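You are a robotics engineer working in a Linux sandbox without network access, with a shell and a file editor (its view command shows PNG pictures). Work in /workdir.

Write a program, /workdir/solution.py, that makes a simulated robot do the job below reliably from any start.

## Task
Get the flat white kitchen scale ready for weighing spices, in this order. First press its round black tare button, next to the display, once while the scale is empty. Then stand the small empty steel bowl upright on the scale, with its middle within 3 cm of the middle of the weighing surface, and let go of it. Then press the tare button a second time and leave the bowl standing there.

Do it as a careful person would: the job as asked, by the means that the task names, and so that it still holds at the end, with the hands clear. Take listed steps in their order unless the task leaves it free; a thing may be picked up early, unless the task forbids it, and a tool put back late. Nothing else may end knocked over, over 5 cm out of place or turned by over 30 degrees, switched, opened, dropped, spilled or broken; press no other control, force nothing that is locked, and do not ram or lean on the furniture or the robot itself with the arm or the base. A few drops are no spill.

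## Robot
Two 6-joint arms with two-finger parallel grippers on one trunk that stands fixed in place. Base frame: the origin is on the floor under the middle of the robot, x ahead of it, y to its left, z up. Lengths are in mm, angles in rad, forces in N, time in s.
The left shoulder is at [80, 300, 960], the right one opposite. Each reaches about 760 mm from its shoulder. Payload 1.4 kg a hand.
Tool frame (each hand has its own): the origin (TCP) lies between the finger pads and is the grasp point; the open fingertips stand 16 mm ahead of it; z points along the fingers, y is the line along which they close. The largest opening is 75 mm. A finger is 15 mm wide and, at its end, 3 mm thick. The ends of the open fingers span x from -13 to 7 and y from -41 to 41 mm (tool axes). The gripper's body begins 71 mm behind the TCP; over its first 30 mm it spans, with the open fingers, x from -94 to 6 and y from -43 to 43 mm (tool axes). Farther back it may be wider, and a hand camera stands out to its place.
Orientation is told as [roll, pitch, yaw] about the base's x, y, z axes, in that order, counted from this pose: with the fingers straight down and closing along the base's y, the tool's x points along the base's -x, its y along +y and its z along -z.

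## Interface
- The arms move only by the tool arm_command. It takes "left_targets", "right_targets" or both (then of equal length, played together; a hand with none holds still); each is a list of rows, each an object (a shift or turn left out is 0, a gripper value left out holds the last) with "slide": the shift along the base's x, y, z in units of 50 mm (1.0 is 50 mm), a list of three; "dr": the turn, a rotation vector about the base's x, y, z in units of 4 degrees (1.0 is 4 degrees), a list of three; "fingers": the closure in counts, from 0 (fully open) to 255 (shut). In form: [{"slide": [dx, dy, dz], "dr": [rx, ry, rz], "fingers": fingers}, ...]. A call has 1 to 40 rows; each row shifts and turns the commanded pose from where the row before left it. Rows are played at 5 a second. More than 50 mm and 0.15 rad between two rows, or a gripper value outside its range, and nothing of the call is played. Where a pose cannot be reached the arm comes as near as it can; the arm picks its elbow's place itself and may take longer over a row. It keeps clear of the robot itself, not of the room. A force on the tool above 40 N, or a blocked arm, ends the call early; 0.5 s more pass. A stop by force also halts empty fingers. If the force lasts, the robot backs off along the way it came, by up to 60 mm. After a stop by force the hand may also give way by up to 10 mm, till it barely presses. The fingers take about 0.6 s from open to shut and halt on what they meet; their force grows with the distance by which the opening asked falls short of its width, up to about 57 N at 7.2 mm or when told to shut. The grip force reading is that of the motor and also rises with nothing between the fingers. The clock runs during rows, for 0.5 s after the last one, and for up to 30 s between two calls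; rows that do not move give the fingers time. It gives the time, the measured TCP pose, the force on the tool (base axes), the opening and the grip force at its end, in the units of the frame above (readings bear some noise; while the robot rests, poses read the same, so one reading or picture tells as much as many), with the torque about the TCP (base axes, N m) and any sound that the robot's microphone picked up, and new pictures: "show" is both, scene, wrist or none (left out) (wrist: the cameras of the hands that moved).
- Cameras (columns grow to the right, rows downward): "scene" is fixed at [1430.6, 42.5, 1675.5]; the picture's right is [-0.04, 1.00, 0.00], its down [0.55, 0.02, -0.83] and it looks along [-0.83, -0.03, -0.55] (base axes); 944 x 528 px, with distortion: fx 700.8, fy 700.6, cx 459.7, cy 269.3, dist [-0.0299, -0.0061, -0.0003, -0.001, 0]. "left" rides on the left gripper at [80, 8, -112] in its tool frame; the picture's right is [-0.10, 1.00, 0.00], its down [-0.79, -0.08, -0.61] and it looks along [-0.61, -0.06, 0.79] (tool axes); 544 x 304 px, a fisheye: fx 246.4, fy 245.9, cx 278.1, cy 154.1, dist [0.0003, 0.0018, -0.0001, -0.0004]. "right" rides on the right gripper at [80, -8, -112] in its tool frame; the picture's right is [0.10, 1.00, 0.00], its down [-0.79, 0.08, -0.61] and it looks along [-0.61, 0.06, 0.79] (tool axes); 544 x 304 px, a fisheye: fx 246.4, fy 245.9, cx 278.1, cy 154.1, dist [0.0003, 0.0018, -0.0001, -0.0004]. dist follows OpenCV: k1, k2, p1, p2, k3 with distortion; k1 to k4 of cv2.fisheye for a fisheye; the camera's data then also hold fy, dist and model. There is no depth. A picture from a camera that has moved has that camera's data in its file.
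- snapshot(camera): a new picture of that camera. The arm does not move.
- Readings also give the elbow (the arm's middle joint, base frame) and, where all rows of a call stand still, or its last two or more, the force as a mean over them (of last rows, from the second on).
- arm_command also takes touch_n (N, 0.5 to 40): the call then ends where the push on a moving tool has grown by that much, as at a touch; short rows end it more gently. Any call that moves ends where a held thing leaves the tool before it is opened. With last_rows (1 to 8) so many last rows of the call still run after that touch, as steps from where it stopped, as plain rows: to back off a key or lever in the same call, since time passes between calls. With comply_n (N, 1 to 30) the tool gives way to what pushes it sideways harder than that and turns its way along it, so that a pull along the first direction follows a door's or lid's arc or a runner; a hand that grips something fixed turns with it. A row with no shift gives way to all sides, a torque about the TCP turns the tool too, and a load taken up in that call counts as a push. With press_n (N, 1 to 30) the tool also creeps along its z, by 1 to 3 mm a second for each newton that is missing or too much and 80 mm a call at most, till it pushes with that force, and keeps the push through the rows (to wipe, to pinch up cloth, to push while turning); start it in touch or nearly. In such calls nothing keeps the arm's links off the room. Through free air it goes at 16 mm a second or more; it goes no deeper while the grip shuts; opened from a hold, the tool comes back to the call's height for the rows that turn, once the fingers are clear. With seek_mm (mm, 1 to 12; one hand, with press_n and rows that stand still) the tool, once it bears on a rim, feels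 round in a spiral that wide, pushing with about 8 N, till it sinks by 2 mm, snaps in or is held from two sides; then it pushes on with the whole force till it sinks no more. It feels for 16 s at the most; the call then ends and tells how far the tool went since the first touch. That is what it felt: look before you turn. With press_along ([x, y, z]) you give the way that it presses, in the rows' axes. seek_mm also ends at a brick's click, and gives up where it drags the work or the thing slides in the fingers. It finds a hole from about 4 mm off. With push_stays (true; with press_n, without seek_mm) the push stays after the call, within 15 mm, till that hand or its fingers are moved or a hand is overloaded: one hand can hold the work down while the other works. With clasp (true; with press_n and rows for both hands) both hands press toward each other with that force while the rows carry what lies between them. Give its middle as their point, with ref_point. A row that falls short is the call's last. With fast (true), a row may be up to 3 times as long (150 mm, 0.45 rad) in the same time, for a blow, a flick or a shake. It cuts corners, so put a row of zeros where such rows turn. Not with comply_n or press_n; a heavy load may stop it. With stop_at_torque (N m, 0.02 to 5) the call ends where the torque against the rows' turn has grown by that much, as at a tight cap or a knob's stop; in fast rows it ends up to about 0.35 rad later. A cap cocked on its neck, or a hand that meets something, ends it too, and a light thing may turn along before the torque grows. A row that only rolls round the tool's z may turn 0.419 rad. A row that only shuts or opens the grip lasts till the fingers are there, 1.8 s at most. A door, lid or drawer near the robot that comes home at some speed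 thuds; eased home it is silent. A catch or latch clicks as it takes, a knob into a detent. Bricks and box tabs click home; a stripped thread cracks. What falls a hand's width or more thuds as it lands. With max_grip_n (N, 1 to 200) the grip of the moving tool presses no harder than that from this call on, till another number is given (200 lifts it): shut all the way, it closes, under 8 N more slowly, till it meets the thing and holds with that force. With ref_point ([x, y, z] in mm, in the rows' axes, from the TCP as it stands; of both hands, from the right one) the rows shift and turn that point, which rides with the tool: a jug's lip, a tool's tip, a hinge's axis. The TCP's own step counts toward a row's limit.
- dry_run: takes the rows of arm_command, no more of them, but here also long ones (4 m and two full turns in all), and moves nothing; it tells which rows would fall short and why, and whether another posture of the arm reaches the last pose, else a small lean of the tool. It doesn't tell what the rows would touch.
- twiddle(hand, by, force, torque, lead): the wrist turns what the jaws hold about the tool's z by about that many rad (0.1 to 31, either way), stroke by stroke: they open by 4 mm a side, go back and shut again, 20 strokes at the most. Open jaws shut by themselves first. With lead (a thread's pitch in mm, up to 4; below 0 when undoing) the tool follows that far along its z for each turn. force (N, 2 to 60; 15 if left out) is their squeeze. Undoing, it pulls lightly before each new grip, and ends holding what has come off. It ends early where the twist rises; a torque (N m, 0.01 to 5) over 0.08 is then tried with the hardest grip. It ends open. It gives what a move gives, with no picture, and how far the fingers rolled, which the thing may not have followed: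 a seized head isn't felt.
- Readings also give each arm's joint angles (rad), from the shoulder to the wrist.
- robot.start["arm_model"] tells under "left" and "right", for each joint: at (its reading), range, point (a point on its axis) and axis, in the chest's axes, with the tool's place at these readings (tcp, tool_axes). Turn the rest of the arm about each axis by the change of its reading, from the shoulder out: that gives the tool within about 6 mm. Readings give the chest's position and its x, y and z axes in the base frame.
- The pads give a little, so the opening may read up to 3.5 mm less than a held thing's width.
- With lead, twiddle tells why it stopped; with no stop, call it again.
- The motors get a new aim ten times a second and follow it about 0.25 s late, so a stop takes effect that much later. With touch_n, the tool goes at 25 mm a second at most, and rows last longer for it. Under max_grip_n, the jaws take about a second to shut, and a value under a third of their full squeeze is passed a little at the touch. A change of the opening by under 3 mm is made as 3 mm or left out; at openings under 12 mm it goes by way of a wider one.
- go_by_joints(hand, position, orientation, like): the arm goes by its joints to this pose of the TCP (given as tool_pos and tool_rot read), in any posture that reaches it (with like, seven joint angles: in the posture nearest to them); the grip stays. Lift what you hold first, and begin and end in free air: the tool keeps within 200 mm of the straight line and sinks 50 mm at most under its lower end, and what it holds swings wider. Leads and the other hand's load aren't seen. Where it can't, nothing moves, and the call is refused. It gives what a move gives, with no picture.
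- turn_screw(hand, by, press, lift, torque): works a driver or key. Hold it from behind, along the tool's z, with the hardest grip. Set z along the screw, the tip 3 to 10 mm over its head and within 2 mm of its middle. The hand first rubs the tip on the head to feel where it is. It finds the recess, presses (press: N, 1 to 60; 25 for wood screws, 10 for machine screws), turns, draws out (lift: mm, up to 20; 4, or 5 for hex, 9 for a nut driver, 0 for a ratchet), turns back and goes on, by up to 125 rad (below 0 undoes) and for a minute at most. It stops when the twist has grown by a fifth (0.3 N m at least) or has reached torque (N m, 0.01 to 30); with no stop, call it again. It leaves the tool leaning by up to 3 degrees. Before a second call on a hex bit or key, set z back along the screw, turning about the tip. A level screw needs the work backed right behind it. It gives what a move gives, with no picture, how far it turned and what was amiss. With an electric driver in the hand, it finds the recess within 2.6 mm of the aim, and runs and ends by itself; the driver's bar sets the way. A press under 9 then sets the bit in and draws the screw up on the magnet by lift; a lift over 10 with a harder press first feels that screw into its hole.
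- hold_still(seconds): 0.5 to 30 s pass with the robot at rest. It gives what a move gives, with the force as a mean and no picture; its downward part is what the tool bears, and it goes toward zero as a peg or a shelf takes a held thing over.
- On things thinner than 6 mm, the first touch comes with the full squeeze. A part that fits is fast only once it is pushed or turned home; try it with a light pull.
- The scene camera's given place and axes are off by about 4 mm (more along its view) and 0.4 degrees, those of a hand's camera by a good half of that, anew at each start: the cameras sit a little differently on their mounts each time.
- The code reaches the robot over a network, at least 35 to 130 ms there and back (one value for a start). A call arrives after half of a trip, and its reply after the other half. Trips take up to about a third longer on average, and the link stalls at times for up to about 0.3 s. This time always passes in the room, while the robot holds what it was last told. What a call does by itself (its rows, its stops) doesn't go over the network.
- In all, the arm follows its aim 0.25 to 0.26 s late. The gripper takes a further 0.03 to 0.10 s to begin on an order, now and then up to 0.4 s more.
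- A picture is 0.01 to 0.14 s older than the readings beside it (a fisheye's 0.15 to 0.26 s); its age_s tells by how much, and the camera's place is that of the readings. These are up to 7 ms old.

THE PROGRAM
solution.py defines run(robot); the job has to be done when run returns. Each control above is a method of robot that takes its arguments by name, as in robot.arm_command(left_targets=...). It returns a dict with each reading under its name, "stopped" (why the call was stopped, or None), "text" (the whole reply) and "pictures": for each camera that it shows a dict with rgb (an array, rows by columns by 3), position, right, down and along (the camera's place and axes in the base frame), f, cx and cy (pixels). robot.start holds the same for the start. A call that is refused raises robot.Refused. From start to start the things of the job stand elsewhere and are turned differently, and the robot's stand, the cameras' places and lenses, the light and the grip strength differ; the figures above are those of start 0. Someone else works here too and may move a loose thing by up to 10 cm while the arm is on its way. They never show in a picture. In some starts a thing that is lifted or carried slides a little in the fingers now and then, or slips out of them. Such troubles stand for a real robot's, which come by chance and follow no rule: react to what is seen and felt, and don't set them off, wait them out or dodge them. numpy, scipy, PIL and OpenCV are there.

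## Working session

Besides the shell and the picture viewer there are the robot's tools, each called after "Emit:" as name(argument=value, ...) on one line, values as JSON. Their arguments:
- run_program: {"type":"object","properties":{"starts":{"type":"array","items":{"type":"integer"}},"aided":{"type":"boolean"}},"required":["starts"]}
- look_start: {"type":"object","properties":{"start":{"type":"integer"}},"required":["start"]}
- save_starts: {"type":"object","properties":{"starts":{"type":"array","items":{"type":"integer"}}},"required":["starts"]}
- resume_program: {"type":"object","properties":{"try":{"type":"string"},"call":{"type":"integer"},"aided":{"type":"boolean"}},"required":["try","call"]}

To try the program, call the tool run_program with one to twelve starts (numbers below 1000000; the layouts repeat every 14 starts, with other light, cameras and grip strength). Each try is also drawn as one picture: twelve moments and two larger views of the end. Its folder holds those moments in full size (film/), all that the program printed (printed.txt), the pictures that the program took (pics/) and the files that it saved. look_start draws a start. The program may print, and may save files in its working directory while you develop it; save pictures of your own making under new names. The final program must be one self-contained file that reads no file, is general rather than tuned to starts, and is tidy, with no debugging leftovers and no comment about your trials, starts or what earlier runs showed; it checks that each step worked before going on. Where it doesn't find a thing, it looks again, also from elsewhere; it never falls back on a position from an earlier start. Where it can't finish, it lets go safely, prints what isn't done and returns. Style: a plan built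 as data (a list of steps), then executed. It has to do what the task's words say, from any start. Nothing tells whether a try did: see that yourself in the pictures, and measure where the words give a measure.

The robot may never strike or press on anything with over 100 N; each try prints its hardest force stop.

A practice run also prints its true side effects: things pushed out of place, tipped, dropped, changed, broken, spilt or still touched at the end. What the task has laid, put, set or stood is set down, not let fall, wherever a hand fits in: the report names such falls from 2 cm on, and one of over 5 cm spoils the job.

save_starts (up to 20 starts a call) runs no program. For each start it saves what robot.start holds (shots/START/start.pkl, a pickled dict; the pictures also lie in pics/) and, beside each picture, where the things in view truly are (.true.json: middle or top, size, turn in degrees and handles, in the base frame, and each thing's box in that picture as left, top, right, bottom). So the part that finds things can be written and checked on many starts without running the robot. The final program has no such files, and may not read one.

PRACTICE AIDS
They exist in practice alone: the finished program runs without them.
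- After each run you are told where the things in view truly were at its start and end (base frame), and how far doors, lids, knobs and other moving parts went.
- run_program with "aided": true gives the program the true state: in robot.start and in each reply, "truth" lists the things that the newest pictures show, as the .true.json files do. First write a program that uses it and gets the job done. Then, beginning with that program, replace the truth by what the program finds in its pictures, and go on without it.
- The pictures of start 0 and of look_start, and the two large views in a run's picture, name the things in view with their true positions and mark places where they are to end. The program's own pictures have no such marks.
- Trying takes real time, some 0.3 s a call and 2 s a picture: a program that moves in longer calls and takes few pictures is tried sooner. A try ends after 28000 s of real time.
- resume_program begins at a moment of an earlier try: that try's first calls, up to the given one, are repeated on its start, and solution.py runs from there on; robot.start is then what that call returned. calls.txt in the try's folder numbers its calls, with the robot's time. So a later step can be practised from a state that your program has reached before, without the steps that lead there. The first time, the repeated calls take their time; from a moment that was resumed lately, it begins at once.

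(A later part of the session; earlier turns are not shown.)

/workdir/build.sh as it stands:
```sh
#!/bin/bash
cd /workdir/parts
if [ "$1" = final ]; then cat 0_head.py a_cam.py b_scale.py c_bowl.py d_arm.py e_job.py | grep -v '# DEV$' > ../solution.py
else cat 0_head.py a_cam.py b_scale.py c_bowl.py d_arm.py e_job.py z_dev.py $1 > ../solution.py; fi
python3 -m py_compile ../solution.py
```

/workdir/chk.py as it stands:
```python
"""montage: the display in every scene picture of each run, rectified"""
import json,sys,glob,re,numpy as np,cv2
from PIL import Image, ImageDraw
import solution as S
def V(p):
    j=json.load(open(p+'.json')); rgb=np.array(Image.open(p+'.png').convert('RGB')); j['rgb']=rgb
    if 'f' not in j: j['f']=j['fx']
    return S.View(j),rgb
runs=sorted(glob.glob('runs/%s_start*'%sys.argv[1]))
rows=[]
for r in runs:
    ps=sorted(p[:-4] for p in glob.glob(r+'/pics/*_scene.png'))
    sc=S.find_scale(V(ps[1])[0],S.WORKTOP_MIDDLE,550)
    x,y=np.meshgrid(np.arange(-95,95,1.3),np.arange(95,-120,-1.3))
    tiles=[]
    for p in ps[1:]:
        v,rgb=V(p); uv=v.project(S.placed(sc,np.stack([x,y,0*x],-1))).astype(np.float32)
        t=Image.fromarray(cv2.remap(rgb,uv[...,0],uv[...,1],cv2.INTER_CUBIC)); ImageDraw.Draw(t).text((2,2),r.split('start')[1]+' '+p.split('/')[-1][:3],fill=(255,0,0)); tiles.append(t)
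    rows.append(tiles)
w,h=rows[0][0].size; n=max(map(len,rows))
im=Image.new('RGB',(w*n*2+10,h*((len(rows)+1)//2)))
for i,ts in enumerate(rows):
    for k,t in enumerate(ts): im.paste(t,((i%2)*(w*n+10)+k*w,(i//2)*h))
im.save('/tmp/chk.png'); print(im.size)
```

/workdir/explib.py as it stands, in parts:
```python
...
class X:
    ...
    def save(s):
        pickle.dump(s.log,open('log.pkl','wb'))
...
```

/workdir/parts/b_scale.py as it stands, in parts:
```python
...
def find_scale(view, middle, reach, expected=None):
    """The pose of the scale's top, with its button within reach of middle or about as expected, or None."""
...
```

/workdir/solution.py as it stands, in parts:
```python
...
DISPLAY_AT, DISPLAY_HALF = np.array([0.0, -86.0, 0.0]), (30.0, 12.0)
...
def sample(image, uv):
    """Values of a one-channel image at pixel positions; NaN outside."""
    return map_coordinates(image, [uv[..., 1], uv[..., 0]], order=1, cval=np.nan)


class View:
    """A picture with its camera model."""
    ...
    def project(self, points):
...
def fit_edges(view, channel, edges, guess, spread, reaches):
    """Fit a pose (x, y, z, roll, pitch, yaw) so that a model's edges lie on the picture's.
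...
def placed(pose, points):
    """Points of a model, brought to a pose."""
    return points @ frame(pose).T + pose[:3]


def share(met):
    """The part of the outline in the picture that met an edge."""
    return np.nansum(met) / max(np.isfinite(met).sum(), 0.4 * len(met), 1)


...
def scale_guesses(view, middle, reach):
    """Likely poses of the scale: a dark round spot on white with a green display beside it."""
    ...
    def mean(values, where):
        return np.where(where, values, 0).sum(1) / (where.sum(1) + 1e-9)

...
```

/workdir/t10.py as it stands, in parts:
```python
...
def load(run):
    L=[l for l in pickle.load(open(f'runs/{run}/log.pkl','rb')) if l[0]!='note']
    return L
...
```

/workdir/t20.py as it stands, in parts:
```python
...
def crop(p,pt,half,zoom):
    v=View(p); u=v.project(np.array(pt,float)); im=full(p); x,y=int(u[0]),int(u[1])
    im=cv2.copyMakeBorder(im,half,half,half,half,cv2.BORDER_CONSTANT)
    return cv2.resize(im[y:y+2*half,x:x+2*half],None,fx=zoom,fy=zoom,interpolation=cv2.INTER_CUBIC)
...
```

View /tmp/chk.png

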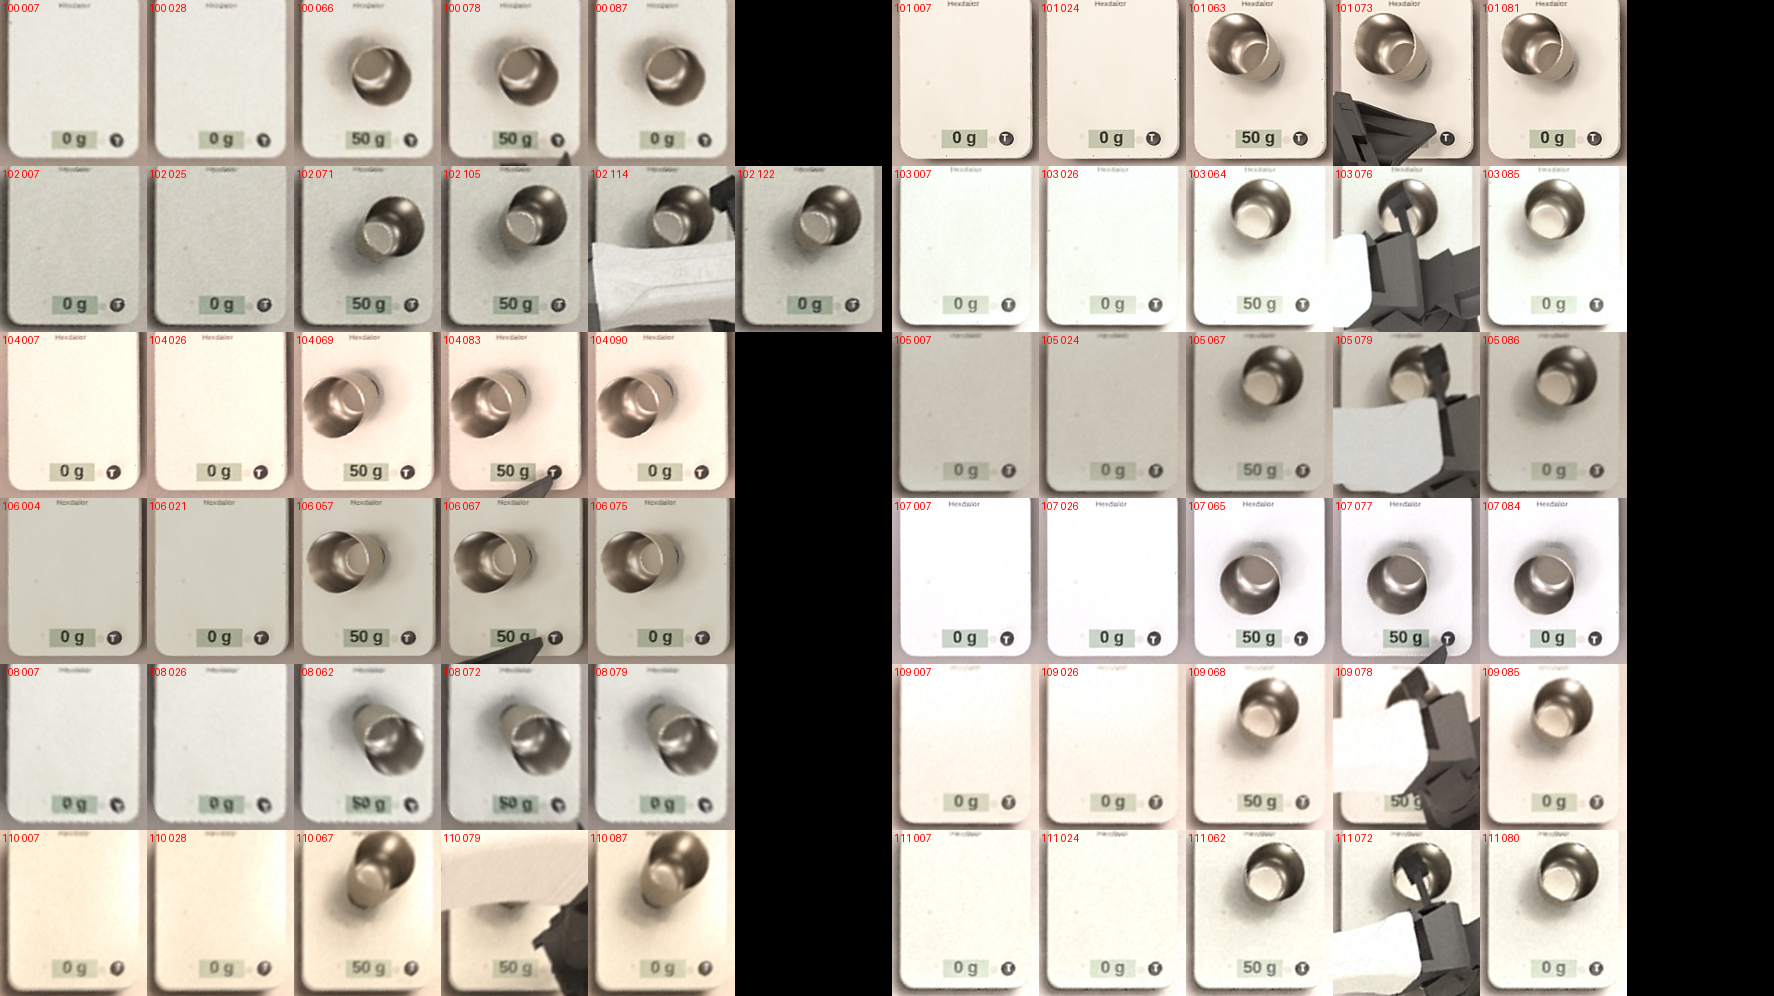

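Emit:
run_program(starts=[112,113,2114,3115,4116,5117,6118,7119,8120,9121,10122,11123], aided=false)

```text
start 112: the program ran to its end; ended at 120 s after 68 calls; force stops 0; side effects: none; picture: runs/027_start112/film.png
truly, at the start (base frame, mm): kitchen scale tare button middle [655.0, -176.0, 919.0], slid to -0.0 (shut 0.0, open 2.0); small steel bowl middle [450.0, 122.0, 918.0], turned -20.0 degrees; kitchen scale pan top [600.0, -72.0, 918.0], turned 0.0 degrees; kitchen scale middle [600.0, -90.0, 909.0], turned 0.0 degrees; spoon middle [665.0, 150.0, 909.0], turned 86.0 degrees; small dough ball middle [698.0, 379.0, 914.0]
truly, at the end (base frame, mm): kitchen scale tare button middle [655.0, -176.0, 919.0], slid to -0.0 (shut 0.0, open 2.0); small steel bowl middle [594.0, -70.0, 936.0], turned -40.0 degrees; kitchen scale pan top [600.0, -72.0, 918.0], turned 0.0 degrees
truly, parts that move: kitchen scale tare button slides from 0 (shut) to 2 (open) mm: -0 at the start, -0 to 2 on the way, -0 at the end
Done: the bowl stands on the tared scale.

start 113: the program ran to its end; ended at 117 s after 67 calls; force stops 0; side effects: none; picture: runs/027_start113/film.png
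truly, at the start (base frame, mm): kitchen scale tare button middle [655.0, -76.0, 919.0], slid to -0.0 (shut 0.0, open 2.0); small steel bowl middle [470.0, 318.0, 918.0], turned -125.0 degrees; kitchen scale pan top [600.0, 28.0, 918.0], turned 0.0 degrees; spoon middle [665.0, 250.0, 909.0], turned 86.0 degrees; kitchen scale middle [600.0, 10.0, 909.0], turned 0.0 degrees; small dough ball middle [698.0, 479.0, 914.0]; pastry brush middle [755.0, 270.0, 906.0], turned 94.0 degrees
truly, at the end (base frame, mm): kitchen scale tare button middle [655.0, -76.0, 919.0], slid to -0.0 (shut 0.0, open 2.0); small steel bowl middle [599.0, 31.0, 936.0], turned -158.0 degrees; kitchen scale pan top [600.0, 28.0, 918.0], turned 0.0 degrees
truly, parts that move: kitchen scale tare button slides from 0 (shut) to 2 (open) mm: -0 at the start, -0 to 2 on the way, -0 at the end; dial turns from 0 (shut) to 355 (open) degrees: 0 at the start, 0 to 0 on the way, 0 at the end
Done: the bowl stands on the tared scale.

start 2114: the program ran to its end; ended at 128 s after 72 calls; force stops 0; side effects: none; picture: runs/027_start2114/film.png
truly, at the start (base frame, mm): kitchen scale tare button middle [655.0, -176.0, 919.0], slid to -0.0 (shut 0.0, open 2.0); small steel bowl middle [450.0, 122.0, 918.0], turned -20.0 degrees; kitchen scale pan top [600.0, -72.0, 918.0], turned 0.0 degrees; kitchen scale middle [600.0, -90.0, 909.0], turned 0.0 degrees; spoon middle [665.0, 150.0, 909.0], turned 86.0 degrees; small dough ball middle [698.0, 379.0, 914.0]
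truly, at the end (base frame, mm): kitchen scale tare button middle [655.0, -176.0, 919.0], slid to -0.0 (shut 0.0, open 2.0); small steel bowl middle [593.0, -74.0, 936.0], turned -39.0 degrees; kitchen scale pan top [600.0, -72.0, 918.0], turned 0.0 degrees
truly, parts that move: kitchen scale tare button slides from 0 (shut) to 2 (open) mm: -0 at the start, -0 to 2 on the way, -0 at the end
Done: the bowl stands on the tared scale.

start 3115: the program ran to its end; ended at 122 s after 70 calls; force stops 0; side effects: none; picture: runs/027_start3115/film.png
truly, at the start (base frame, mm): kitchen scale tare button middle [655.0, -176.0, 919.0], slid to -0.0 (shut 0.0, open 2.0); small steel bowl middle [534.0, 253.0, 918.0], turned -1.0 degrees; kitchen scale pan top [600.0, -72.0, 918.0], turned 0.0 degrees; kitchen scale middle [600.0, -90.0, 909.0], turned 0.0 degrees; spoon middle [665.0, 150.0, 909.0], turned 86.0 degrees; small dough ball middle [698.0, 379.0, 914.0]
truly, at the end (base frame, mm): kitchen scale tare button middle [655.0, -176.0, 919.0], slid to -0.0 (shut 0.0, open 2.0); small steel bowl middle [595.0, -69.0, 936.0], turned -46.0 degrees; kitchen scale pan top [600.0, -72.0, 918.0], turned 0.0 degrees
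truly, parts that move: kitchen scale tare button slides from 0 (shut) to 2 (open) mm: -0 at the start, -0 to 2 on the way, -0 at the end; dial turns from 0 (shut) to 355 (open) degrees: 0 at the start, 0 to 0 on the way, 0 at the end
Done: the bowl stands on the tared scale.

start 4116: the program ran to its end; ended at 127 s after 72 calls; force stops 0; side effects: none; picture: runs/027_start4116/film.png
truly, at the start (base frame, mm): kitchen scale tare button middle [655.0, -176.0, 919.0], slid to -0.0 (shut 0.0, open 2.0); small steel bowl middle [450.0, 122.0, 918.0], turned -20.0 degrees; kitchen scale pan top [600.0, -72.0, 918.0], turned 0.0 degrees; kitchen scale middle [600.0, -90.0, 909.0], turned 0.0 degrees; spoon middle [665.0, 150.0, 909.0], turned 86.0 degrees; small dough ball middle [698.0, 379.0, 914.0]
truly, at the end (base frame, mm): kitchen scale tare button middle [655.0, -176.0, 919.0], slid to -0.0 (shut 0.0, open 2.0); small steel bowl middle [594.0, -70.0, 936.0], turned -44.0 degrees; kitchen scale pan top [600.0, -72.0, 918.0], turned 0.0 degrees
truly, parts that move: kitchen scale tare button slides from 0 (shut) to 2 (open) mm: -0 at the start, -0 to 2 on the way, -0 at the end
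Done: the bowl stands on the tared scale.

start 5117: the program ran to its end; ended at 117 s after 66 calls; force stops 0; side effects: none; picture: runs/027_start5117/film.png
truly, at the start (base frame, mm): kitchen scale tare button middle [655.0, -176.0, 919.0], slid to -0.0 (shut 0.0, open 2.0); small steel bowl middle [534.0, 253.0, 918.0], turned -1.0 degrees; kitchen scale pan top [600.0, -72.0, 918.0], turned 0.0 degrees; kitchen scale middle [600.0, -90.0, 909.0], turned 0.0 degrees; spoon middle [665.0, 150.0, 909.0], turned 86.0 degrees; small dough ball middle [698.0, 379.0, 914.0]
truly, at the end (base frame, mm): kitchen scale tare button middle [655.0, -176.0, 919.0], slid to -0.0 (shut 0.0, open 2.0); small steel bowl middle [597.0, -67.0, 936.0], turned -44.0 degrees; kitchen scale pan top [600.0, -72.0, 918.0], turned 0.0 degrees
truly, parts that move: kitchen scale tare button slides from 0 (shut) to 2 (open) mm: -0 at the start, -0 to 2 on the way, -0 at the end; dial turns from 0 (shut) to 355 (open) degrees: 0 at the start, 0 to 0 on the way, 0 at the end
Done: the bowl stands on the tared scale.

start 6118: the program ran to its end; ended at 140 s after 80 calls; force stops 0; side effects: none; picture: runs/027_start6118/film.png
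truly, at the start (base frame, mm): kitchen scale tare button middle [655.0, -176.0, 919.0], slid to -0.0 (shut 0.0, open 2.0); small steel bowl middle [450.0, 122.0, 918.0], turned -20.0 degrees; kitchen scale pan top [600.0, -72.0, 918.0], turned 0.0 degrees; kitchen scale middle [600.0, -90.0, 909.0], turned 0.0 degrees; spoon middle [665.0, 150.0, 909.0], turned 86.0 degrees; small dough ball middle [698.0, 379.0, 914.0]
truly, at the end (base frame, mm): kitchen scale tare button middle [655.0, -176.0, 919.0], slid to -0.0 (shut 0.0, open 2.0); small steel bowl middle [592.0, -76.0, 936.0], turned -37.0 degrees; kitchen scale pan top [600.0, -72.0, 918.0], turned 0.0 degrees
truly, parts that move: kitchen scale tare button slides from 0 (shut) to 2 (open) mm: -0 at the start, -0 to 2 on the way, -0 at the end; dial turns from 0 (shut) to 355 (open) degrees: 0 at the start, 0 to 0 on the way, 0 at the end
Done: the bowl stands on the tared scale.

start 7119: the program ran to its end; ended at 117 s after 66 calls; force stops 0; side effects: none; picture: runs/027_start7119/film.png
truly, at the start (base frame, mm): kitchen scale tare button middle [655.0, -176.0, 919.0], slid to -0.0 (shut 0.0, open 2.0); small steel bowl middle [534.0, 253.0, 918.0], turned -1.0 degrees; kitchen scale pan top [600.0, -72.0, 918.0], turned 0.0 degrees; kitchen scale middle [600.0, -90.0, 909.0], turned 0.0 degrees; spoon middle [665.0, 150.0, 909.0], turned 86.0 degrees; small dough ball middle [698.0, 379.0, 914.0]
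truly, at the end (base frame, mm): kitchen scale tare button middle [655.0, -176.0, 919.0], slid to -0.0 (shut 0.0, open 2.0); small steel bowl middle [597.0, -69.0, 936.0], turned -35.0 degrees; kitchen scale pan top [600.0, -72.0, 918.0], turned 0.0 degrees
truly, parts that move: kitchen scale tare button slides from 0 (shut) to 2 (open) mm: -0 at the start, -0 to 1.8 on the way, -0 at the end; dial turns from 0 (shut) to 355 (open) degrees: 0 at the start, 0 to 0 on the way, 0 at the end
Done: the bowl stands on the tared scale.

start 8120: the program ran to its end; ended at 168 s after 87 calls; force stops 0; side effects: none; picture: runs/027_start8120/film.png
truly, at the start (base frame, mm): kitchen scale tare button middle [655.0, -176.0, 919.0], slid to -0.0 (shut 0.0, open 2.0); small steel bowl middle [450.0, 122.0, 918.0], turned -20.0 degrees; kitchen scale pan top [600.0, -72.0, 918.0], turned 0.0 degrees; kitchen scale middle [600.0, -90.0, 909.0], turned 0.0 degrees; spoon middle [665.0, 150.0, 909.0], turned 86.0 degrees; small dough ball middle [698.0, 379.0, 914.0]
truly, at the end (base frame, mm): kitchen scale tare button middle [655.0, -176.0, 919.0], slid to -0.0 (shut 0.0, open 2.0); small steel bowl middle [597.0, -76.0, 936.0], turned -36.0 degrees; kitchen scale pan top [600.0, -72.0, 918.0], turned 0.0 degrees
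truly, parts that move: kitchen scale tare button slides from 0 (shut) to 2 (open) mm: -0 at the start, -0 to 2 on the way, -0 at the end; dial turns from 0 (shut) to 355 (open) degrees: 0 at the start, 0 to 0 on the way, 0 at the end
Done: the bowl stands on the tared scale.

start 9121: the program ran to its end; ended at 122 s after 70 calls; force stops 0; side effects: none; picture: runs/027_start9121/film.png
truly, at the start (base frame, mm): kitchen scale tare button middle [655.0, -176.0, 919.0], slid to -0.0 (shut 0.0, open 2.0); small steel bowl middle [534.0, 253.0, 918.0], turned -1.0 degrees; kitchen scale pan top [600.0, -72.0, 918.0], turned 0.0 degrees; kitchen scale middle [600.0, -90.0, 909.0], turned 0.0 degrees; spoon middle [665.0, 150.0, 909.0], turned 86.0 degrees; small dough ball middle [698.0, 379.0, 914.0]
truly, at the end (base frame, mm): kitchen scale tare button middle [655.0, -176.0, 919.0], slid to -0.0 (shut 0.0, open 2.0); small steel bowl middle [599.0, -74.0, 936.0], turned -38.0 degrees; kitchen scale pan top [600.0, -72.0, 918.0], turned 0.0 degrees
truly, parts that move: kitchen scale tare button slides from 0 (shut) to 2 (open) mm: -0 at the start, -0 to 2 on the way, -0 at the end; dial turns from 0 (shut) to 355 (open) degrees: 0 at the start, 0 to 0 on the way, 0 at the end
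Done: the bowl stands on the tared scale.

start 10122: the program ran to its end; ended at 131 s after 73 calls; force stops 0; side effects: none; picture: runs/027_start10122/film.png
truly, at the start (base frame, mm): kitchen scale tare button middle [655.0, -176.0, 919.0], slid to -0.0 (shut 0.0, open 2.0); small steel bowl middle [450.0, 122.0, 918.0], turned -20.0 degrees; kitchen scale pan top [600.0, -72.0, 918.0], turned 0.0 degrees; kitchen scale middle [600.0, -90.0, 909.0], turned 0.0 degrees; spoon middle [665.0, 150.0, 909.0], turned 86.0 degrees; small dough ball middle [698.0, 379.0, 914.0]
truly, at the end (base frame, mm): kitchen scale tare button middle [655.0, -176.0, 919.0], slid to -0.0 (shut 0.0, open 2.0); small steel bowl middle [598.0, -74.0, 936.0], turned -41.0 degrees; kitchen scale pan top [600.0, -72.0, 918.0], turned 0.0 degrees
truly, parts that move: kitchen scale tare button slides from 0 (shut) to 2 (open) mm: -0 at the start, -0 to 2 on the way, -0 at the end
Done: the bowl stands on the tared scale.

start 11123: the program ran to its end; ended at 133 s after 75 calls; force stops 0; side effects: none; picture: runs/027_start11123/film.png
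truly, at the start (base frame, mm): kitchen scale tare button middle [655.0, -176.0, 919.0], slid to -0.0 (shut 0.0, open 2.0); small steel bowl middle [534.0, 253.0, 918.0], turned -1.0 degrees; kitchen scale pan top [600.0, -72.0, 918.0], turned 0.0 degrees; kitchen scale middle [600.0, -90.0, 909.0], turned 0.0 degrees; spoon middle [665.0, 150.0, 909.0], turned 86.0 degrees; small dough ball middle [698.0, 379.0, 914.0]
truly, at the end (base frame, mm): kitchen scale tare button middle [655.0, -176.0, 919.0], slid to -0.0 (shut 0.0, open 2.0); small steel bowl middle [596.0, -71.0, 936.0], turned -55.0 degrees; kitchen scale pan top [600.0, -72.0, 918.0], turned 0.0 degrees
truly, parts that move: kitchen scale tare button slides from 0 (shut) to 2 (open) mm: -0 at the start, -0 to 2 on the way, -0 at the end; dial turns from 0 (shut) to 355 (open) degrees: 0 at the start, 0 to 0 on the way, 0 at the end
Done: the bowl stands on the tared scale.
```

```bash
cd /workdir && cmp solution.py runs/027_start8120/solution.py && echo same; python3 chk.py 027; for s in 8120 6118; do echo $s; ls runs/027_start$s/pics | grep png | sed 's/.png//' | tr '\n' ' '; echo; done
```

```text
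same
8120
000_left 000_right 000_scene 007_scene 010_left 012_left 015_left 017_left 021_right 024_right 025_right 027_right 030_right 032_right 037_right 040_scene 043_right 045_right 048_right 050_right 053_right 056_right 059_right 061_right 064_right 066_right 080_scene 082_right 085_right 086_right 088_right 090_right 093_right 095_right 096_scene 100_right 104_scene 106_right 
6118
000_left 000_right 000_scene 007_scene 010_right 011_right 013_right 016_right 018_right 023_right 028_scene 031_right 033_right 038_right 041_right 043_right 046_right 048_right 050_right 053_right 057_right 059_right 062_right 064_right 081_scene 083_right 084_right 087_right 089_right 091_right 092_scene 096_right 100_scene Traceback (most recent call last):
  File "/workdir/chk.py", line 17, in <module>
    v,rgb=V(p); uv=v.project(S.placed(sc,np.stack([x,y,0*x],-1))).astype(np.float32)
                             ~~~~~~~~^^^^^^^^^^^^^^^^^^^^^^^^^^^
  File "/workdir/solution.py", line 193, in placed
    return points @ frame(pose).T + pose[:3]
                    ~~~~~^^^^^^
  File "/workdir/solution.py", line 183, in frame
    return Rotation.from_euler("XYZ", pose[..., 3:]).as_matrix()
                                      ~~~~^^^^^^^^^
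TypeError: 'NoneType' object is not subscriptable
```

View /tmp/chk.png

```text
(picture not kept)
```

View /workdir/runs/027_start8120/film.png

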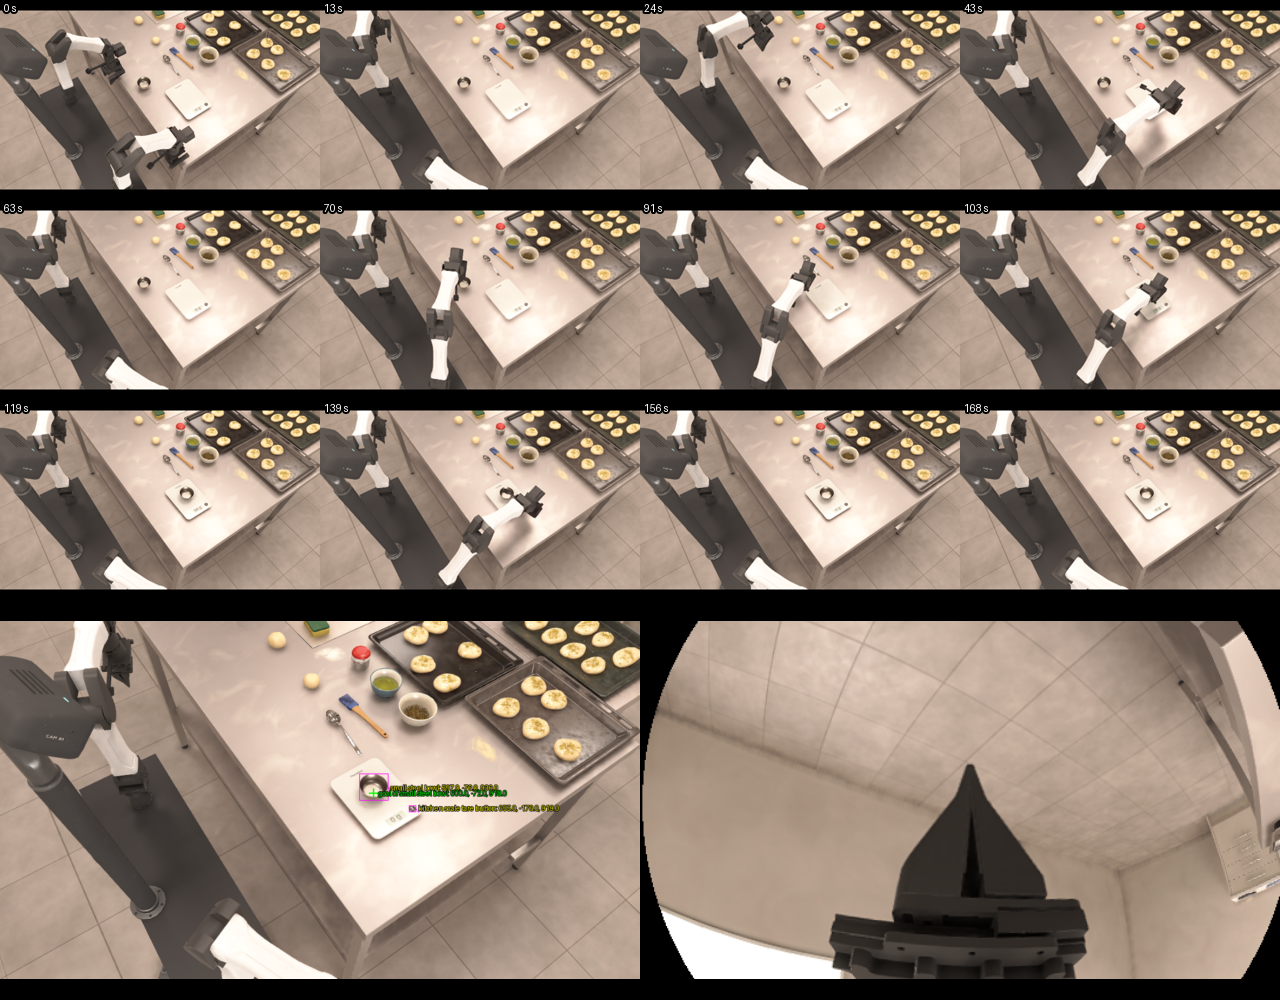

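```bash
cd /workdir && python3 - <<'E'
from PIL import Image, ImageDraw
W,H=544,304
items=[('8120','007_scene'),('8120','080_scene'),('8120','104_scene'),('8120','021_right'),('8120','032_right'),('8120','037_right'),('8120','095_right'),('8120','100_right'),('8120','106_right'),
('6118','031_right'),('6118','033_right'),('6118','038_right'),('6118','041_right'),('6118','053_right'),('6118','096_right')]
im=Image.new('RGB',(W*3,H*5))
for i,(s,n) in enumerate(items):
    p=Image.open(f'runs/027_start{s}/pics/{n}.png').convert('RGB')
    if 'scene' in n: p=p.crop((340,150,760,385)).resize((W,H),Image.LANCZOS)
    ImageDraw.Draw(p).text((4,4),s+' '+n,fill=(255,0,0))
    im.paste(p,((i%3)*W,(i//3)*H))
im.save('/tmp/m8120.png')
E
python3 - <<'E'
import json,numpy as np,sys
sys.path.insert(0,'/workdir')
from PIL import Image
import solution as S
np.set_printoptions(precision=2,suppress=True)
def V(p):
    j=json.load(open(p+'.json')); j['rgb']=np.array(Image.open(p+'.png').convert('RGB'))
    return S.View(j),j['rgb']
d='/workdir/runs/027_start8120/pics/'
for n in ['007_scene','040_scene','080_scene','104_scene']:
    v,rgb=V(d+n)
    g=S.scale_guesses(v,S.WORKTOP_MIDDLE,550)
    print(n,'guesses',g)
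    true=np.array([600,-90,918,0,0,0.])
    for nm,pt in [('disp',[-23,-86,0]),('white',[0,-50,0]),('table',[-130,0,-18])]:
        u=v.project(S.placed(true,np.array(pt,float))).round().astype(int); print('  ',nm,rgb[u[1]-1:u[1]+2,u[0]-1:u[0]+2].mean((0,1)))
    pose,met=S.fit_edges(v,v.blue,S.SCALE_EDGES,true,np.array([15,15,4,.007,.007,.1]),(6,4,3,2))
    print('   fit from true',pose,[round(S.share(met[S.SCALE_PARTS==k]),2) for k in range(3)])
E
```

```text
007_scene guesses [array([834.03, 129.97, 918.  ,   0.  ,   0.  ,  -1.54]), array([661.21, 135.12, 918.  ,   0.  ,   0.  ,   1.88]), array([ 737.41, -232.53,  918.  ,    0.  ,    0.  ,   -2.44])]
   disp [253.44 242.89 223.44]
   white [254.56 247.   231.89]
   table [252.56 225.   209.  ]
   fit from true [597.35 -88.3  919.59   0.    -0.     0.01] [np.float64(0.89), np.float64(0.79), np.float64(1.0)]
040_scene guesses [array([834.03, 129.97, 918.  ,   0.  ,   0.  ,  -1.54]), array([661.21, 135.12, 918.  ,   0.  ,   0.  ,   1.88]), array([ 737.41, -232.53,  918.  ,    0.  ,    0.  ,   -2.44])]
   disp [254.22 244.89 224.67]
   white [253.22 245.   230.  ]
   table [252.22 226.33 209.22]
   fit from true [597.23 -88.42 919.81   0.    -0.     0.01] [np.float64(0.91), np.float64(0.76), np.float64(1.0)]
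080_scene guesses [array([834.03, 129.97, 918.  ,   0.  ,   0.  ,  -1.54]), array([661.21, 135.12, 918.  ,   0.  ,   0.  ,   1.88])]
   disp [247.44 234.78 216.44]
   white [254.67 241.67 224.67]
   table [251.22 224.33 207.67]
   fit from true [597.23 -88.48 919.74   0.    -0.     0.01] [np.float64(0.9), np.float64(0.81), np.float64(1.0)]
104_scene guesses [array([834.03, 129.97, 918.  ,   0.  ,   0.  ,  -1.54]), array([661.21, 135.12, 918.  ,   0.  ,   0.  ,   1.88])]
   disp [254.78 243.   223.22]
   white [254.78 241.   224.78]
   table [251.33 225.11 207.67]
   fit from true [597.28 -88.34 919.72   0.    -0.     0.01] [np.float64(0.89), np.float64(0.86), np.float64(1.0)]
```

View /tmp/m8120.png

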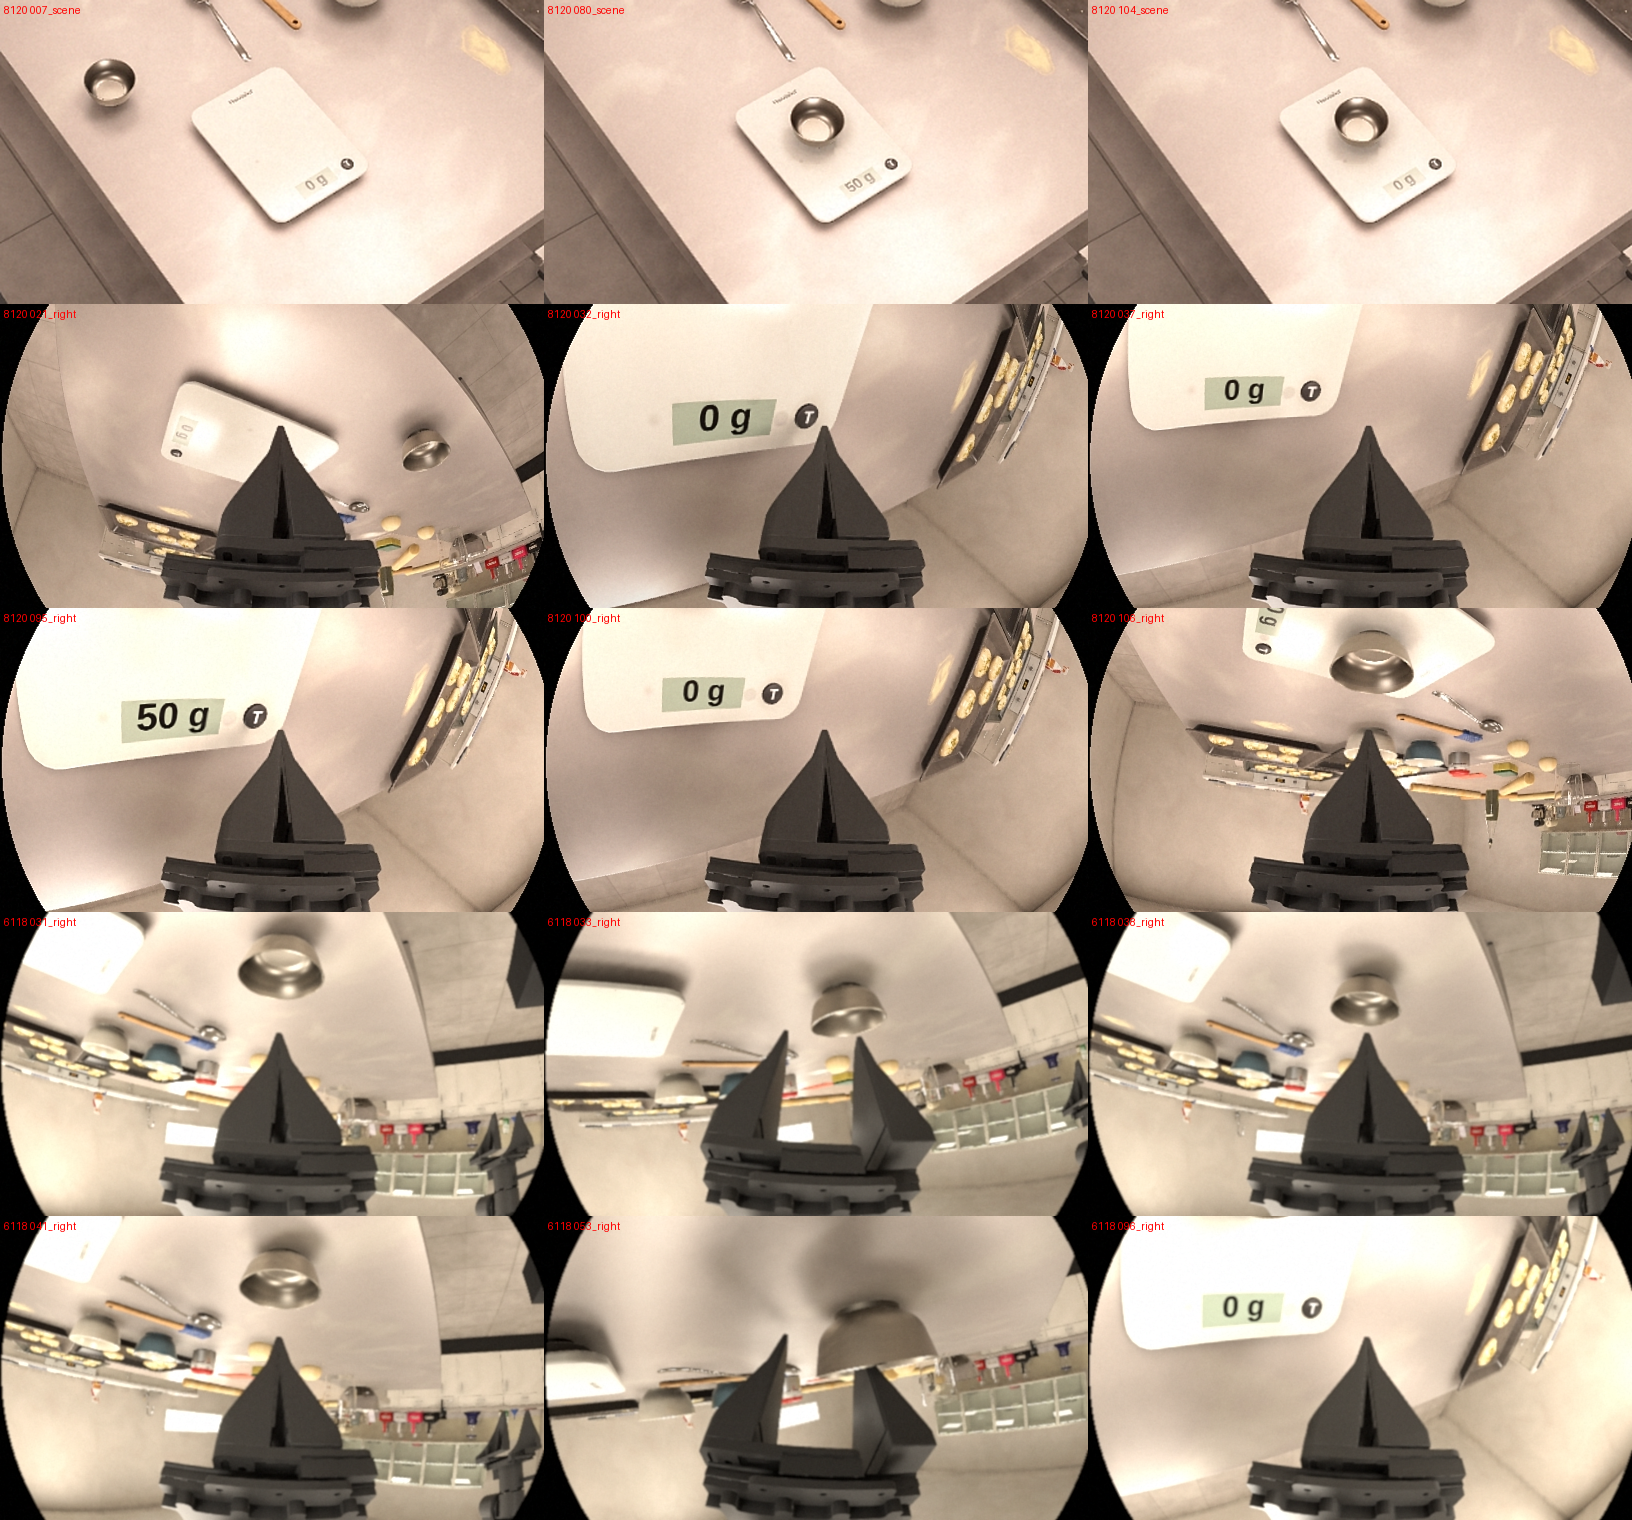

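```bash
cd /workdir && nproc && ls shots | wc -l && ls shots/0 shots/0/pics && cat shots/0/pics/*scene*.true.json | head -c 1200; echo; ls runs | cut -d_ -f1 | uniq -c | tr '\n' ' '; cp solution.py solution_v2.py; cp -r parts parts_v2; sed -n 28,72p parts/b_scale.py
```

```text
2
80
shots/0:
pics
start.pkl

shots/0/pics:
000_left.json
000_left.png
000_left.true.json
000_right.json
000_right.png
000_right.true.json
000_scene.json
000_scene.png
000_scene.true.json
{"time_s": 0.0, "things": [{"name": "kitchen scale tare button", "centre": [655.0, -176.0, 919.0], "handles": [[655.0, -176.0, 921.0]], "moves": "slides", "axis": [0.0, 0.0, -1.0], "now": -0.0, "shut_open": [0.0, 2.0], "box": [328, 389, 340, 399]}, {"name": "small steel bowl", "centre": [450.0, 122.0, 918.0], "size": [76.0, 74.0, 37.0], "yaw": -20.0, "tilt": 0, "foot_top_z": [900.0, 937.0], "box": [504, 296, 548, 333]}, {"name": "kitchen scale pan", "top": [600.0, -72.0, 918.0], "size": [146.0, 140.0], "yaw": 0.0}, {"name": "kitchen scale", "centre": [600.0, -90.0, 909.0], "size": [170.0, 220.0, 18.0], "yaw": 0.0, "tilt": 0, "foot_top_z": [900.0, 918.0], "box": [317, 337, 466, 414]}, {"name": "spoon", "centre": [665.0, 150.0, 909.0], "size": [189.0, 39.0, 18.0], "yaw": 86.0, "tilt": 0, "foot_top_z": [900.0, 918.0], "handles": [[663.0, 124.0, 908.0]], "box": [487, 401, 613, 421]}, {"name": "small dough ball", "centre": [698.0, 379.0, 914.0], "corners": [[694.0, 407.0, 910.0], [674.0, 380.0, 914.0], [700.0, 353.0, 914.0], [729.0, 379.0, 915.0]], "top_z": 935.0, "box": [689, 411, 728, 446]}]}
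      1 002       1 003       1 004       1 008       2 009       6 010       4 011       8 012      12 013      12 014       1 015       1 016       1 017       1 018       1 019       1 020       1 021       8 022      10 023      12 024      12 025      12 026      12 027 
def over_scale(scale, point, margin=0.0):
    return np.all(np.abs((point - scale[:3]) @ frame(scale))[:2] - margin < SCALE_HALF)


def scale_guesses(view, middle, reach):
    """Likely poses of the scale: a dark round spot on white with a green display beside it."""
    grid = level_grid(middle, reach, TABLE_Z + SCALE_HEIGHT, 2.0)
    light = view.values(view.light, grid)
    usable = np.isfinite(light) & within_reach(grid)
    light = np.nan_to_num(light).astype(np.float32)
    spot = cv2.GaussianBlur(light, (0, 0), 7) - cv2.GaussianBlur(light, (0, 0), 3)
    spots = grid.reshape(-1, 3)[peaks(np.where(usable, spot, np.nan), 9, 150)]
    if not len(spots):
        return []

    button = BUTTON_AT * [1, 1, 0]
    parts = {"button": ring(6, 10),
             "collar": ring(14, 12),
             "display": np.array([[x, y, 0] for x in (-25, -21, 21, 25) for y in (-6, 0, 6)]) + DISPLAY_AT - button,
             "white": np.array([[x, y, 0] for x in (-50, -25, 0, 25, 50) for y in (-66, -56)]
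                               + [[x, -86, 0] for x in (-62, -50, 38)]) - button}
    shapes = [(yaw, size) for yaw in np.radians(np.arange(-180, 180, 4))
              for size in ((0.84, 0.92, 1, 1.09, 1.19) if view.on_hand else (1,))]
    frames = np.array([size * turn("z", yaw).T for yaw, size in shapes])
    uv = {name: view.project(spots[:, None, None] + points @ frames) for name, points in parts.items()}
    white = sample(view.light, uv["white"])
    green = sample(view.green, uv["display"]) - sample(view.green, uv["white"]).mean(-1, keepdims=True)
    dark = np.median(sample(view.light, uv["collar"]), -1) - sample(view.light, uv["button"]).mean(-1)
    score = (np.minimum(dark / 0.5, 1) * np.clip(green / 0.08, -1, 1).mean(-1) * (dark > 0)
             - 2 * white.std(-1) - np.abs(sample(view.light, uv["display"]).mean(-1) - white.mean(-1) + 0.15))
    score = np.nan_to_num(score, nan=-9)
    guesses = []
    for i in np.argsort(-score.max(1))[:3]:
        yaw, size = shapes[score[i].argmax()]
        at = view.position + (spots[i] - view.position) / size
        if score[i].max() > 0:
            guesses.append(np.r_[at - turn("z", yaw) @ button, 0, 0, yaw])
    return guesses


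def find_scale(view, middle, reach, expected=None):
    """The pose of the scale's top, with its button within reach of middle or about as expected, or None."""
    spread = np.array([15, 15, 12, 0.07, 0.07, 0.08] if view.on_hand else [15, 15, 4, 0.007, 0.007, 0.1])
    reaches = (14, 10, 7, 4, 3, 2) if view.on_hand else (6, 4, 3, 2)
```

```bash
cd /workdir && python3 - <<'E'
p='parts/b_scale.py'
s=open(p).read()
s=s.replace('''a dark round spot on white with a green display beside it."""''','''a dark round spot on white beside the display, known by its green or its digits."""''')
s=s.replace('''             "white": np.array([[x, y, 0] for x in (-50, -25, 0, 25, 50) for y in (-66, -56)]''','''             "digits": np.array([[x, y, 0] for x in range(-12, 13, 3) for y in (-4, 0, 4)]) + DISPLAY_AT - button,
             "white": np.array([[x, y, 0] for x in (-50, -25, 0, 25, 50) for y in (-66, -56)]''')
old=s[s.index('    white = sample(view.light, uv["white"])'):s.index('    score = np.nan_to_num(score, nan=-9)')]
new='''    white, display = sample(view.light, uv["white"]), sample(view.light, uv["display"]).mean(-1)
    green = sample(view.green, uv["display"]) - sample(view.green, uv["white"]).mean(-1, keepdims=True)
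    ink = display - sample(view.light, uv["digits"]).mean(-1)
    dark = np.median(sample(view.light, uv["collar"]), -1) - sample(view.light, uv["button"]).mean(-1)
    score = (np.clip(dark / 0.5, 0, 1) * (np.clip(green / 0.08, -1, 1).mean(-1) + 0.5 * np.clip(ink / 0.06, -1, 1))
             - 3 * white.std(-1) - np.abs(display - white.mean(-1) + 0.15))
'''
s=s.replace(old,new)
open(p,'w').write(s)
E
./build.sh final && cp solution.py solution_v3.py && cp solution_v2.py solution.py
cat > t31.py <<'E'
import json,sys,glob,re,numpy as np
from PIL import Image
from multiprocessing import Pool
import solution_v2 as A, solution_v3 as B
def truth(n):
    for k in range(n%14,80,14):
        for f in glob.glob(f'shots/{k}/pics/*.true.json'):
            for t in json.load(open(f))['things']:
                if t['name'].endswith('button'): return np.array(t['centre'])-[55,-86,1]
T={k:truth(k) for k in range(14)}
pics=[];seen=set()
for r in sorted(glob.glob('runs/0[12]*_start*'),reverse=True):
    n=int(r.split('start')[1]); ps=sorted(glob.glob(r+'/pics/*_scene.png'))
    if n in seen or len(ps)<3: continue
    seen.add(n); pics.append((n,ps[1][:-4]))
def one(a):
    n,p,gain=a
    j=json.load(open(p+'.json')); rgb=np.array(Image.open(p+'.png').convert('RGB')).astype(float)
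    j['rgb']=np.clip(rgb*gain,0,255).astype(np.uint8)
    out=[]
    for S in (A,B):
        v=S.View(j); g=S.scale_guesses(v,S.WORKTOP_MIDDLE,550)
        rank=next((i for i,x in enumerate(g) if np.hypot(*(x[:2]-T[n%14][:2]))<30 and abs(x[5])<.3),-1)
        s=S.find_scale(v,S.WORKTOP_MIDDLE,550)
        out.append((rank,'none' if s is None else 'ok' if np.hypot(*(s[:2]-T[n%14][:2]))<20 and abs(s[5])<.1 else 'WRONG'))
    return n,gain,out
if __name__=='__main__':
    from collections import Counter
    with Pool(2) as P:
        for gain in map(float,sys.argv[1:]):
            R=P.map(one,[(n,p,gain) for n,p in pics])
            print('gain',gain,'old',Counter(r[2][0] for r in R),'\n         new',Counter(r[2][1] for r in R))
            print('   new misses',[(r[0],r[2]) for r in R if r[2][1][1]!='ok'],flush=True)
E
OMP_NUM_THREADS=1 timeout 570 python3 t31.py 1 1.2
```

```text
gain 1.0 old Counter({(0, 'ok'): 88, (1, 'ok'): 2, (-1, 'none'): 1}) 
         new Counter({(0, 'ok'): 91})
   new misses []
gain 1.2 old Counter({(0, 'ok'): 68, (0, 'none'): 12, (-1, 'none'): 8, (2, 'none'): 2, (1, 'none'): 1}) 
         new Counter({(0, 'ok'): 70, (0, 'none'): 18, (1, 'none'): 3})
   new misses [(9121, [(-1, 'none'), (0, 'none')]), (7119, [(-1, 'none'), (1, 'none')]), (5117, [(2, 'none'), (0, 'none')]), (113, [(0, 'none'), (0, 'none')]), (10122, [(-1, 'none'), (1, 'none')]), (111, [(-1, 'none'), (1, 'none')]), (109, [(0, 'none'), (0, 'none')]), (103, [(2, 'none'), (0, 'none')]), (75, [(0, 'none'), (0, 'none')]), (63, [(0, 'none'), (0, 'none')]), (61, [(0, 'none'), (0, 'none')]), (60, [(1, 'none'), (0, 'none')]), (43, [(0, 'none'), (0, 'none')]), (32, [(0, 'none'), (0, 'none')]), (27, [(0, 'none'), (0, 'none')]), (24, [(-1, 'none'), (0, 'none')]), (18, [(0, 'none'), (0, 'none')]),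 (11, [(0, 'none'), (0, 'none')]), (8, [(0, 'none'), (0, 'none')]), (6, [(-1, 'none'), (0, 'none')]), (3, [(0, 'none'), (0, 'none')])]
```

```bash
cd /workdir && cat > t32.py <<'E'
import json,sys,glob,re,numpy as np
from PIL import Image
from multiprocessing import Pool
import solution_v2 as A, solution_v3 as B
from t31 import T
pics=[]
for r in sorted(glob.glob('runs/02[67]_start*')):
    n=int(r.split('start')[1])
    pics+=[(n,p[:-4]) for p in sorted(glob.glob(r+'/pics/*.png')) if 'scene' not in p]
def one(a):
    n,p=a
    j=json.load(open(p+'.json')); j['rgb']=np.array(Image.open(p+'.png').convert('RGB'))
    true=np.r_[T[n%14],0,0,0]; out=[]
    for S in (A,B):
        v=S.View(j)
        s=S.find_scale(v,S.placed(true,S.BUTTON_AT),200)
        out.append('none' if s is None else 'ok' if np.hypot(*(s[:2]-true[:2]))<45 and abs(s[5])<.25 else 'WRONG')
    v=B.View(j); wrong=0
    spread=np.array([15,15,12,.07,.07,.08])
    for g in B.scale_guesses(v,B.placed(true,B.BUTTON_AT),130):
        pose,met=B.fit_edges(v,v.blue,B.SCALE_EDGES,g,spread,(14,10,7,4,3,2))
        t,d,b=(B.share(met[B.SCALE_PARTS==k]) for k in range(3))
        if not(np.hypot(*(pose[:2]-true[:2]))<45 and abs(pose[5])<.25): wrong=max(wrong,t+.4*d+.6*b)
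    return p,tuple(out),wrong
if __name__=='__main__':
    from collections import Counter
    with Pool(2) as P: R=P.map(one,pics)
    print(len(R),Counter(r[1] for r in R))
    print([r for r in R if 'WRONG' in r[1] or r[1]==('ok','none')])
    print('highest merit of a wrong guess',[(r[0][5:],round(r[2],2)) for r in sorted(R,key=lambda r:-r[2])[:8]])
E
time OMP_NUM_THREADS=1 timeout 570 python3 t32.py
```

```text
578 Counter({('ok', 'ok'): 309, ('none', 'none'): 256, ('ok', 'none'): 6, ('none', 'ok'): 4, ('WRONG', 'WRONG'): 2, ('none', 'WRONG'): 1})
[('runs/026_start104/pics/078_right', ('ok', 'none'), np.float64(0.5410613397901534)), ('runs/026_start108/pics/038_right', ('WRONG', 'WRONG'), np.float64(1.3053776683087026)), ('runs/026_start110/pics/049_left', ('WRONG', 'WRONG'), np.float64(1.3587837837837837)), ('runs/027_start113/pics/074_right', ('ok', 'none'), np.float64(0.5175343018563358)), ('runs/027_start3115/pics/043_left', ('none', 'WRONG'), 0), ('runs/027_start3115/pics/048_left', ('ok', 'none'), 0), ('runs/027_start3115/pics/081_right', ('ok', 'none'), np.float64(0.734031198686371)), ('runs/027_start4116/pics/051_right', ('ok', 'none'), np.float64(0.5291582830315225)), ('runs/027_start8120/pics/088_right', ('ok', 'none'), np.float64(0.5080104923325262))]
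highest merit of a wrong guess [('026_start110/pics/049_left', np.float64(1.36)), ('026_start108/pics/038_right', np.float64(1.31)), ('027_start9121/pics/049_left', np.float64(1.28)), ('026_start111/pics/029_left', np.float64(1.27)), ('027_start11123/pics/059_left', np.float64(1.2)), ('027_start9121/pics/052_left', np.float64(1.03)), ('026_start100/pics/044_left', np.float64(1.01)), ('026_start100/pics/047_left', np.float64(0.97))]
real	5m48.284s
user	9m55.135s
sys	0m46.576s
```

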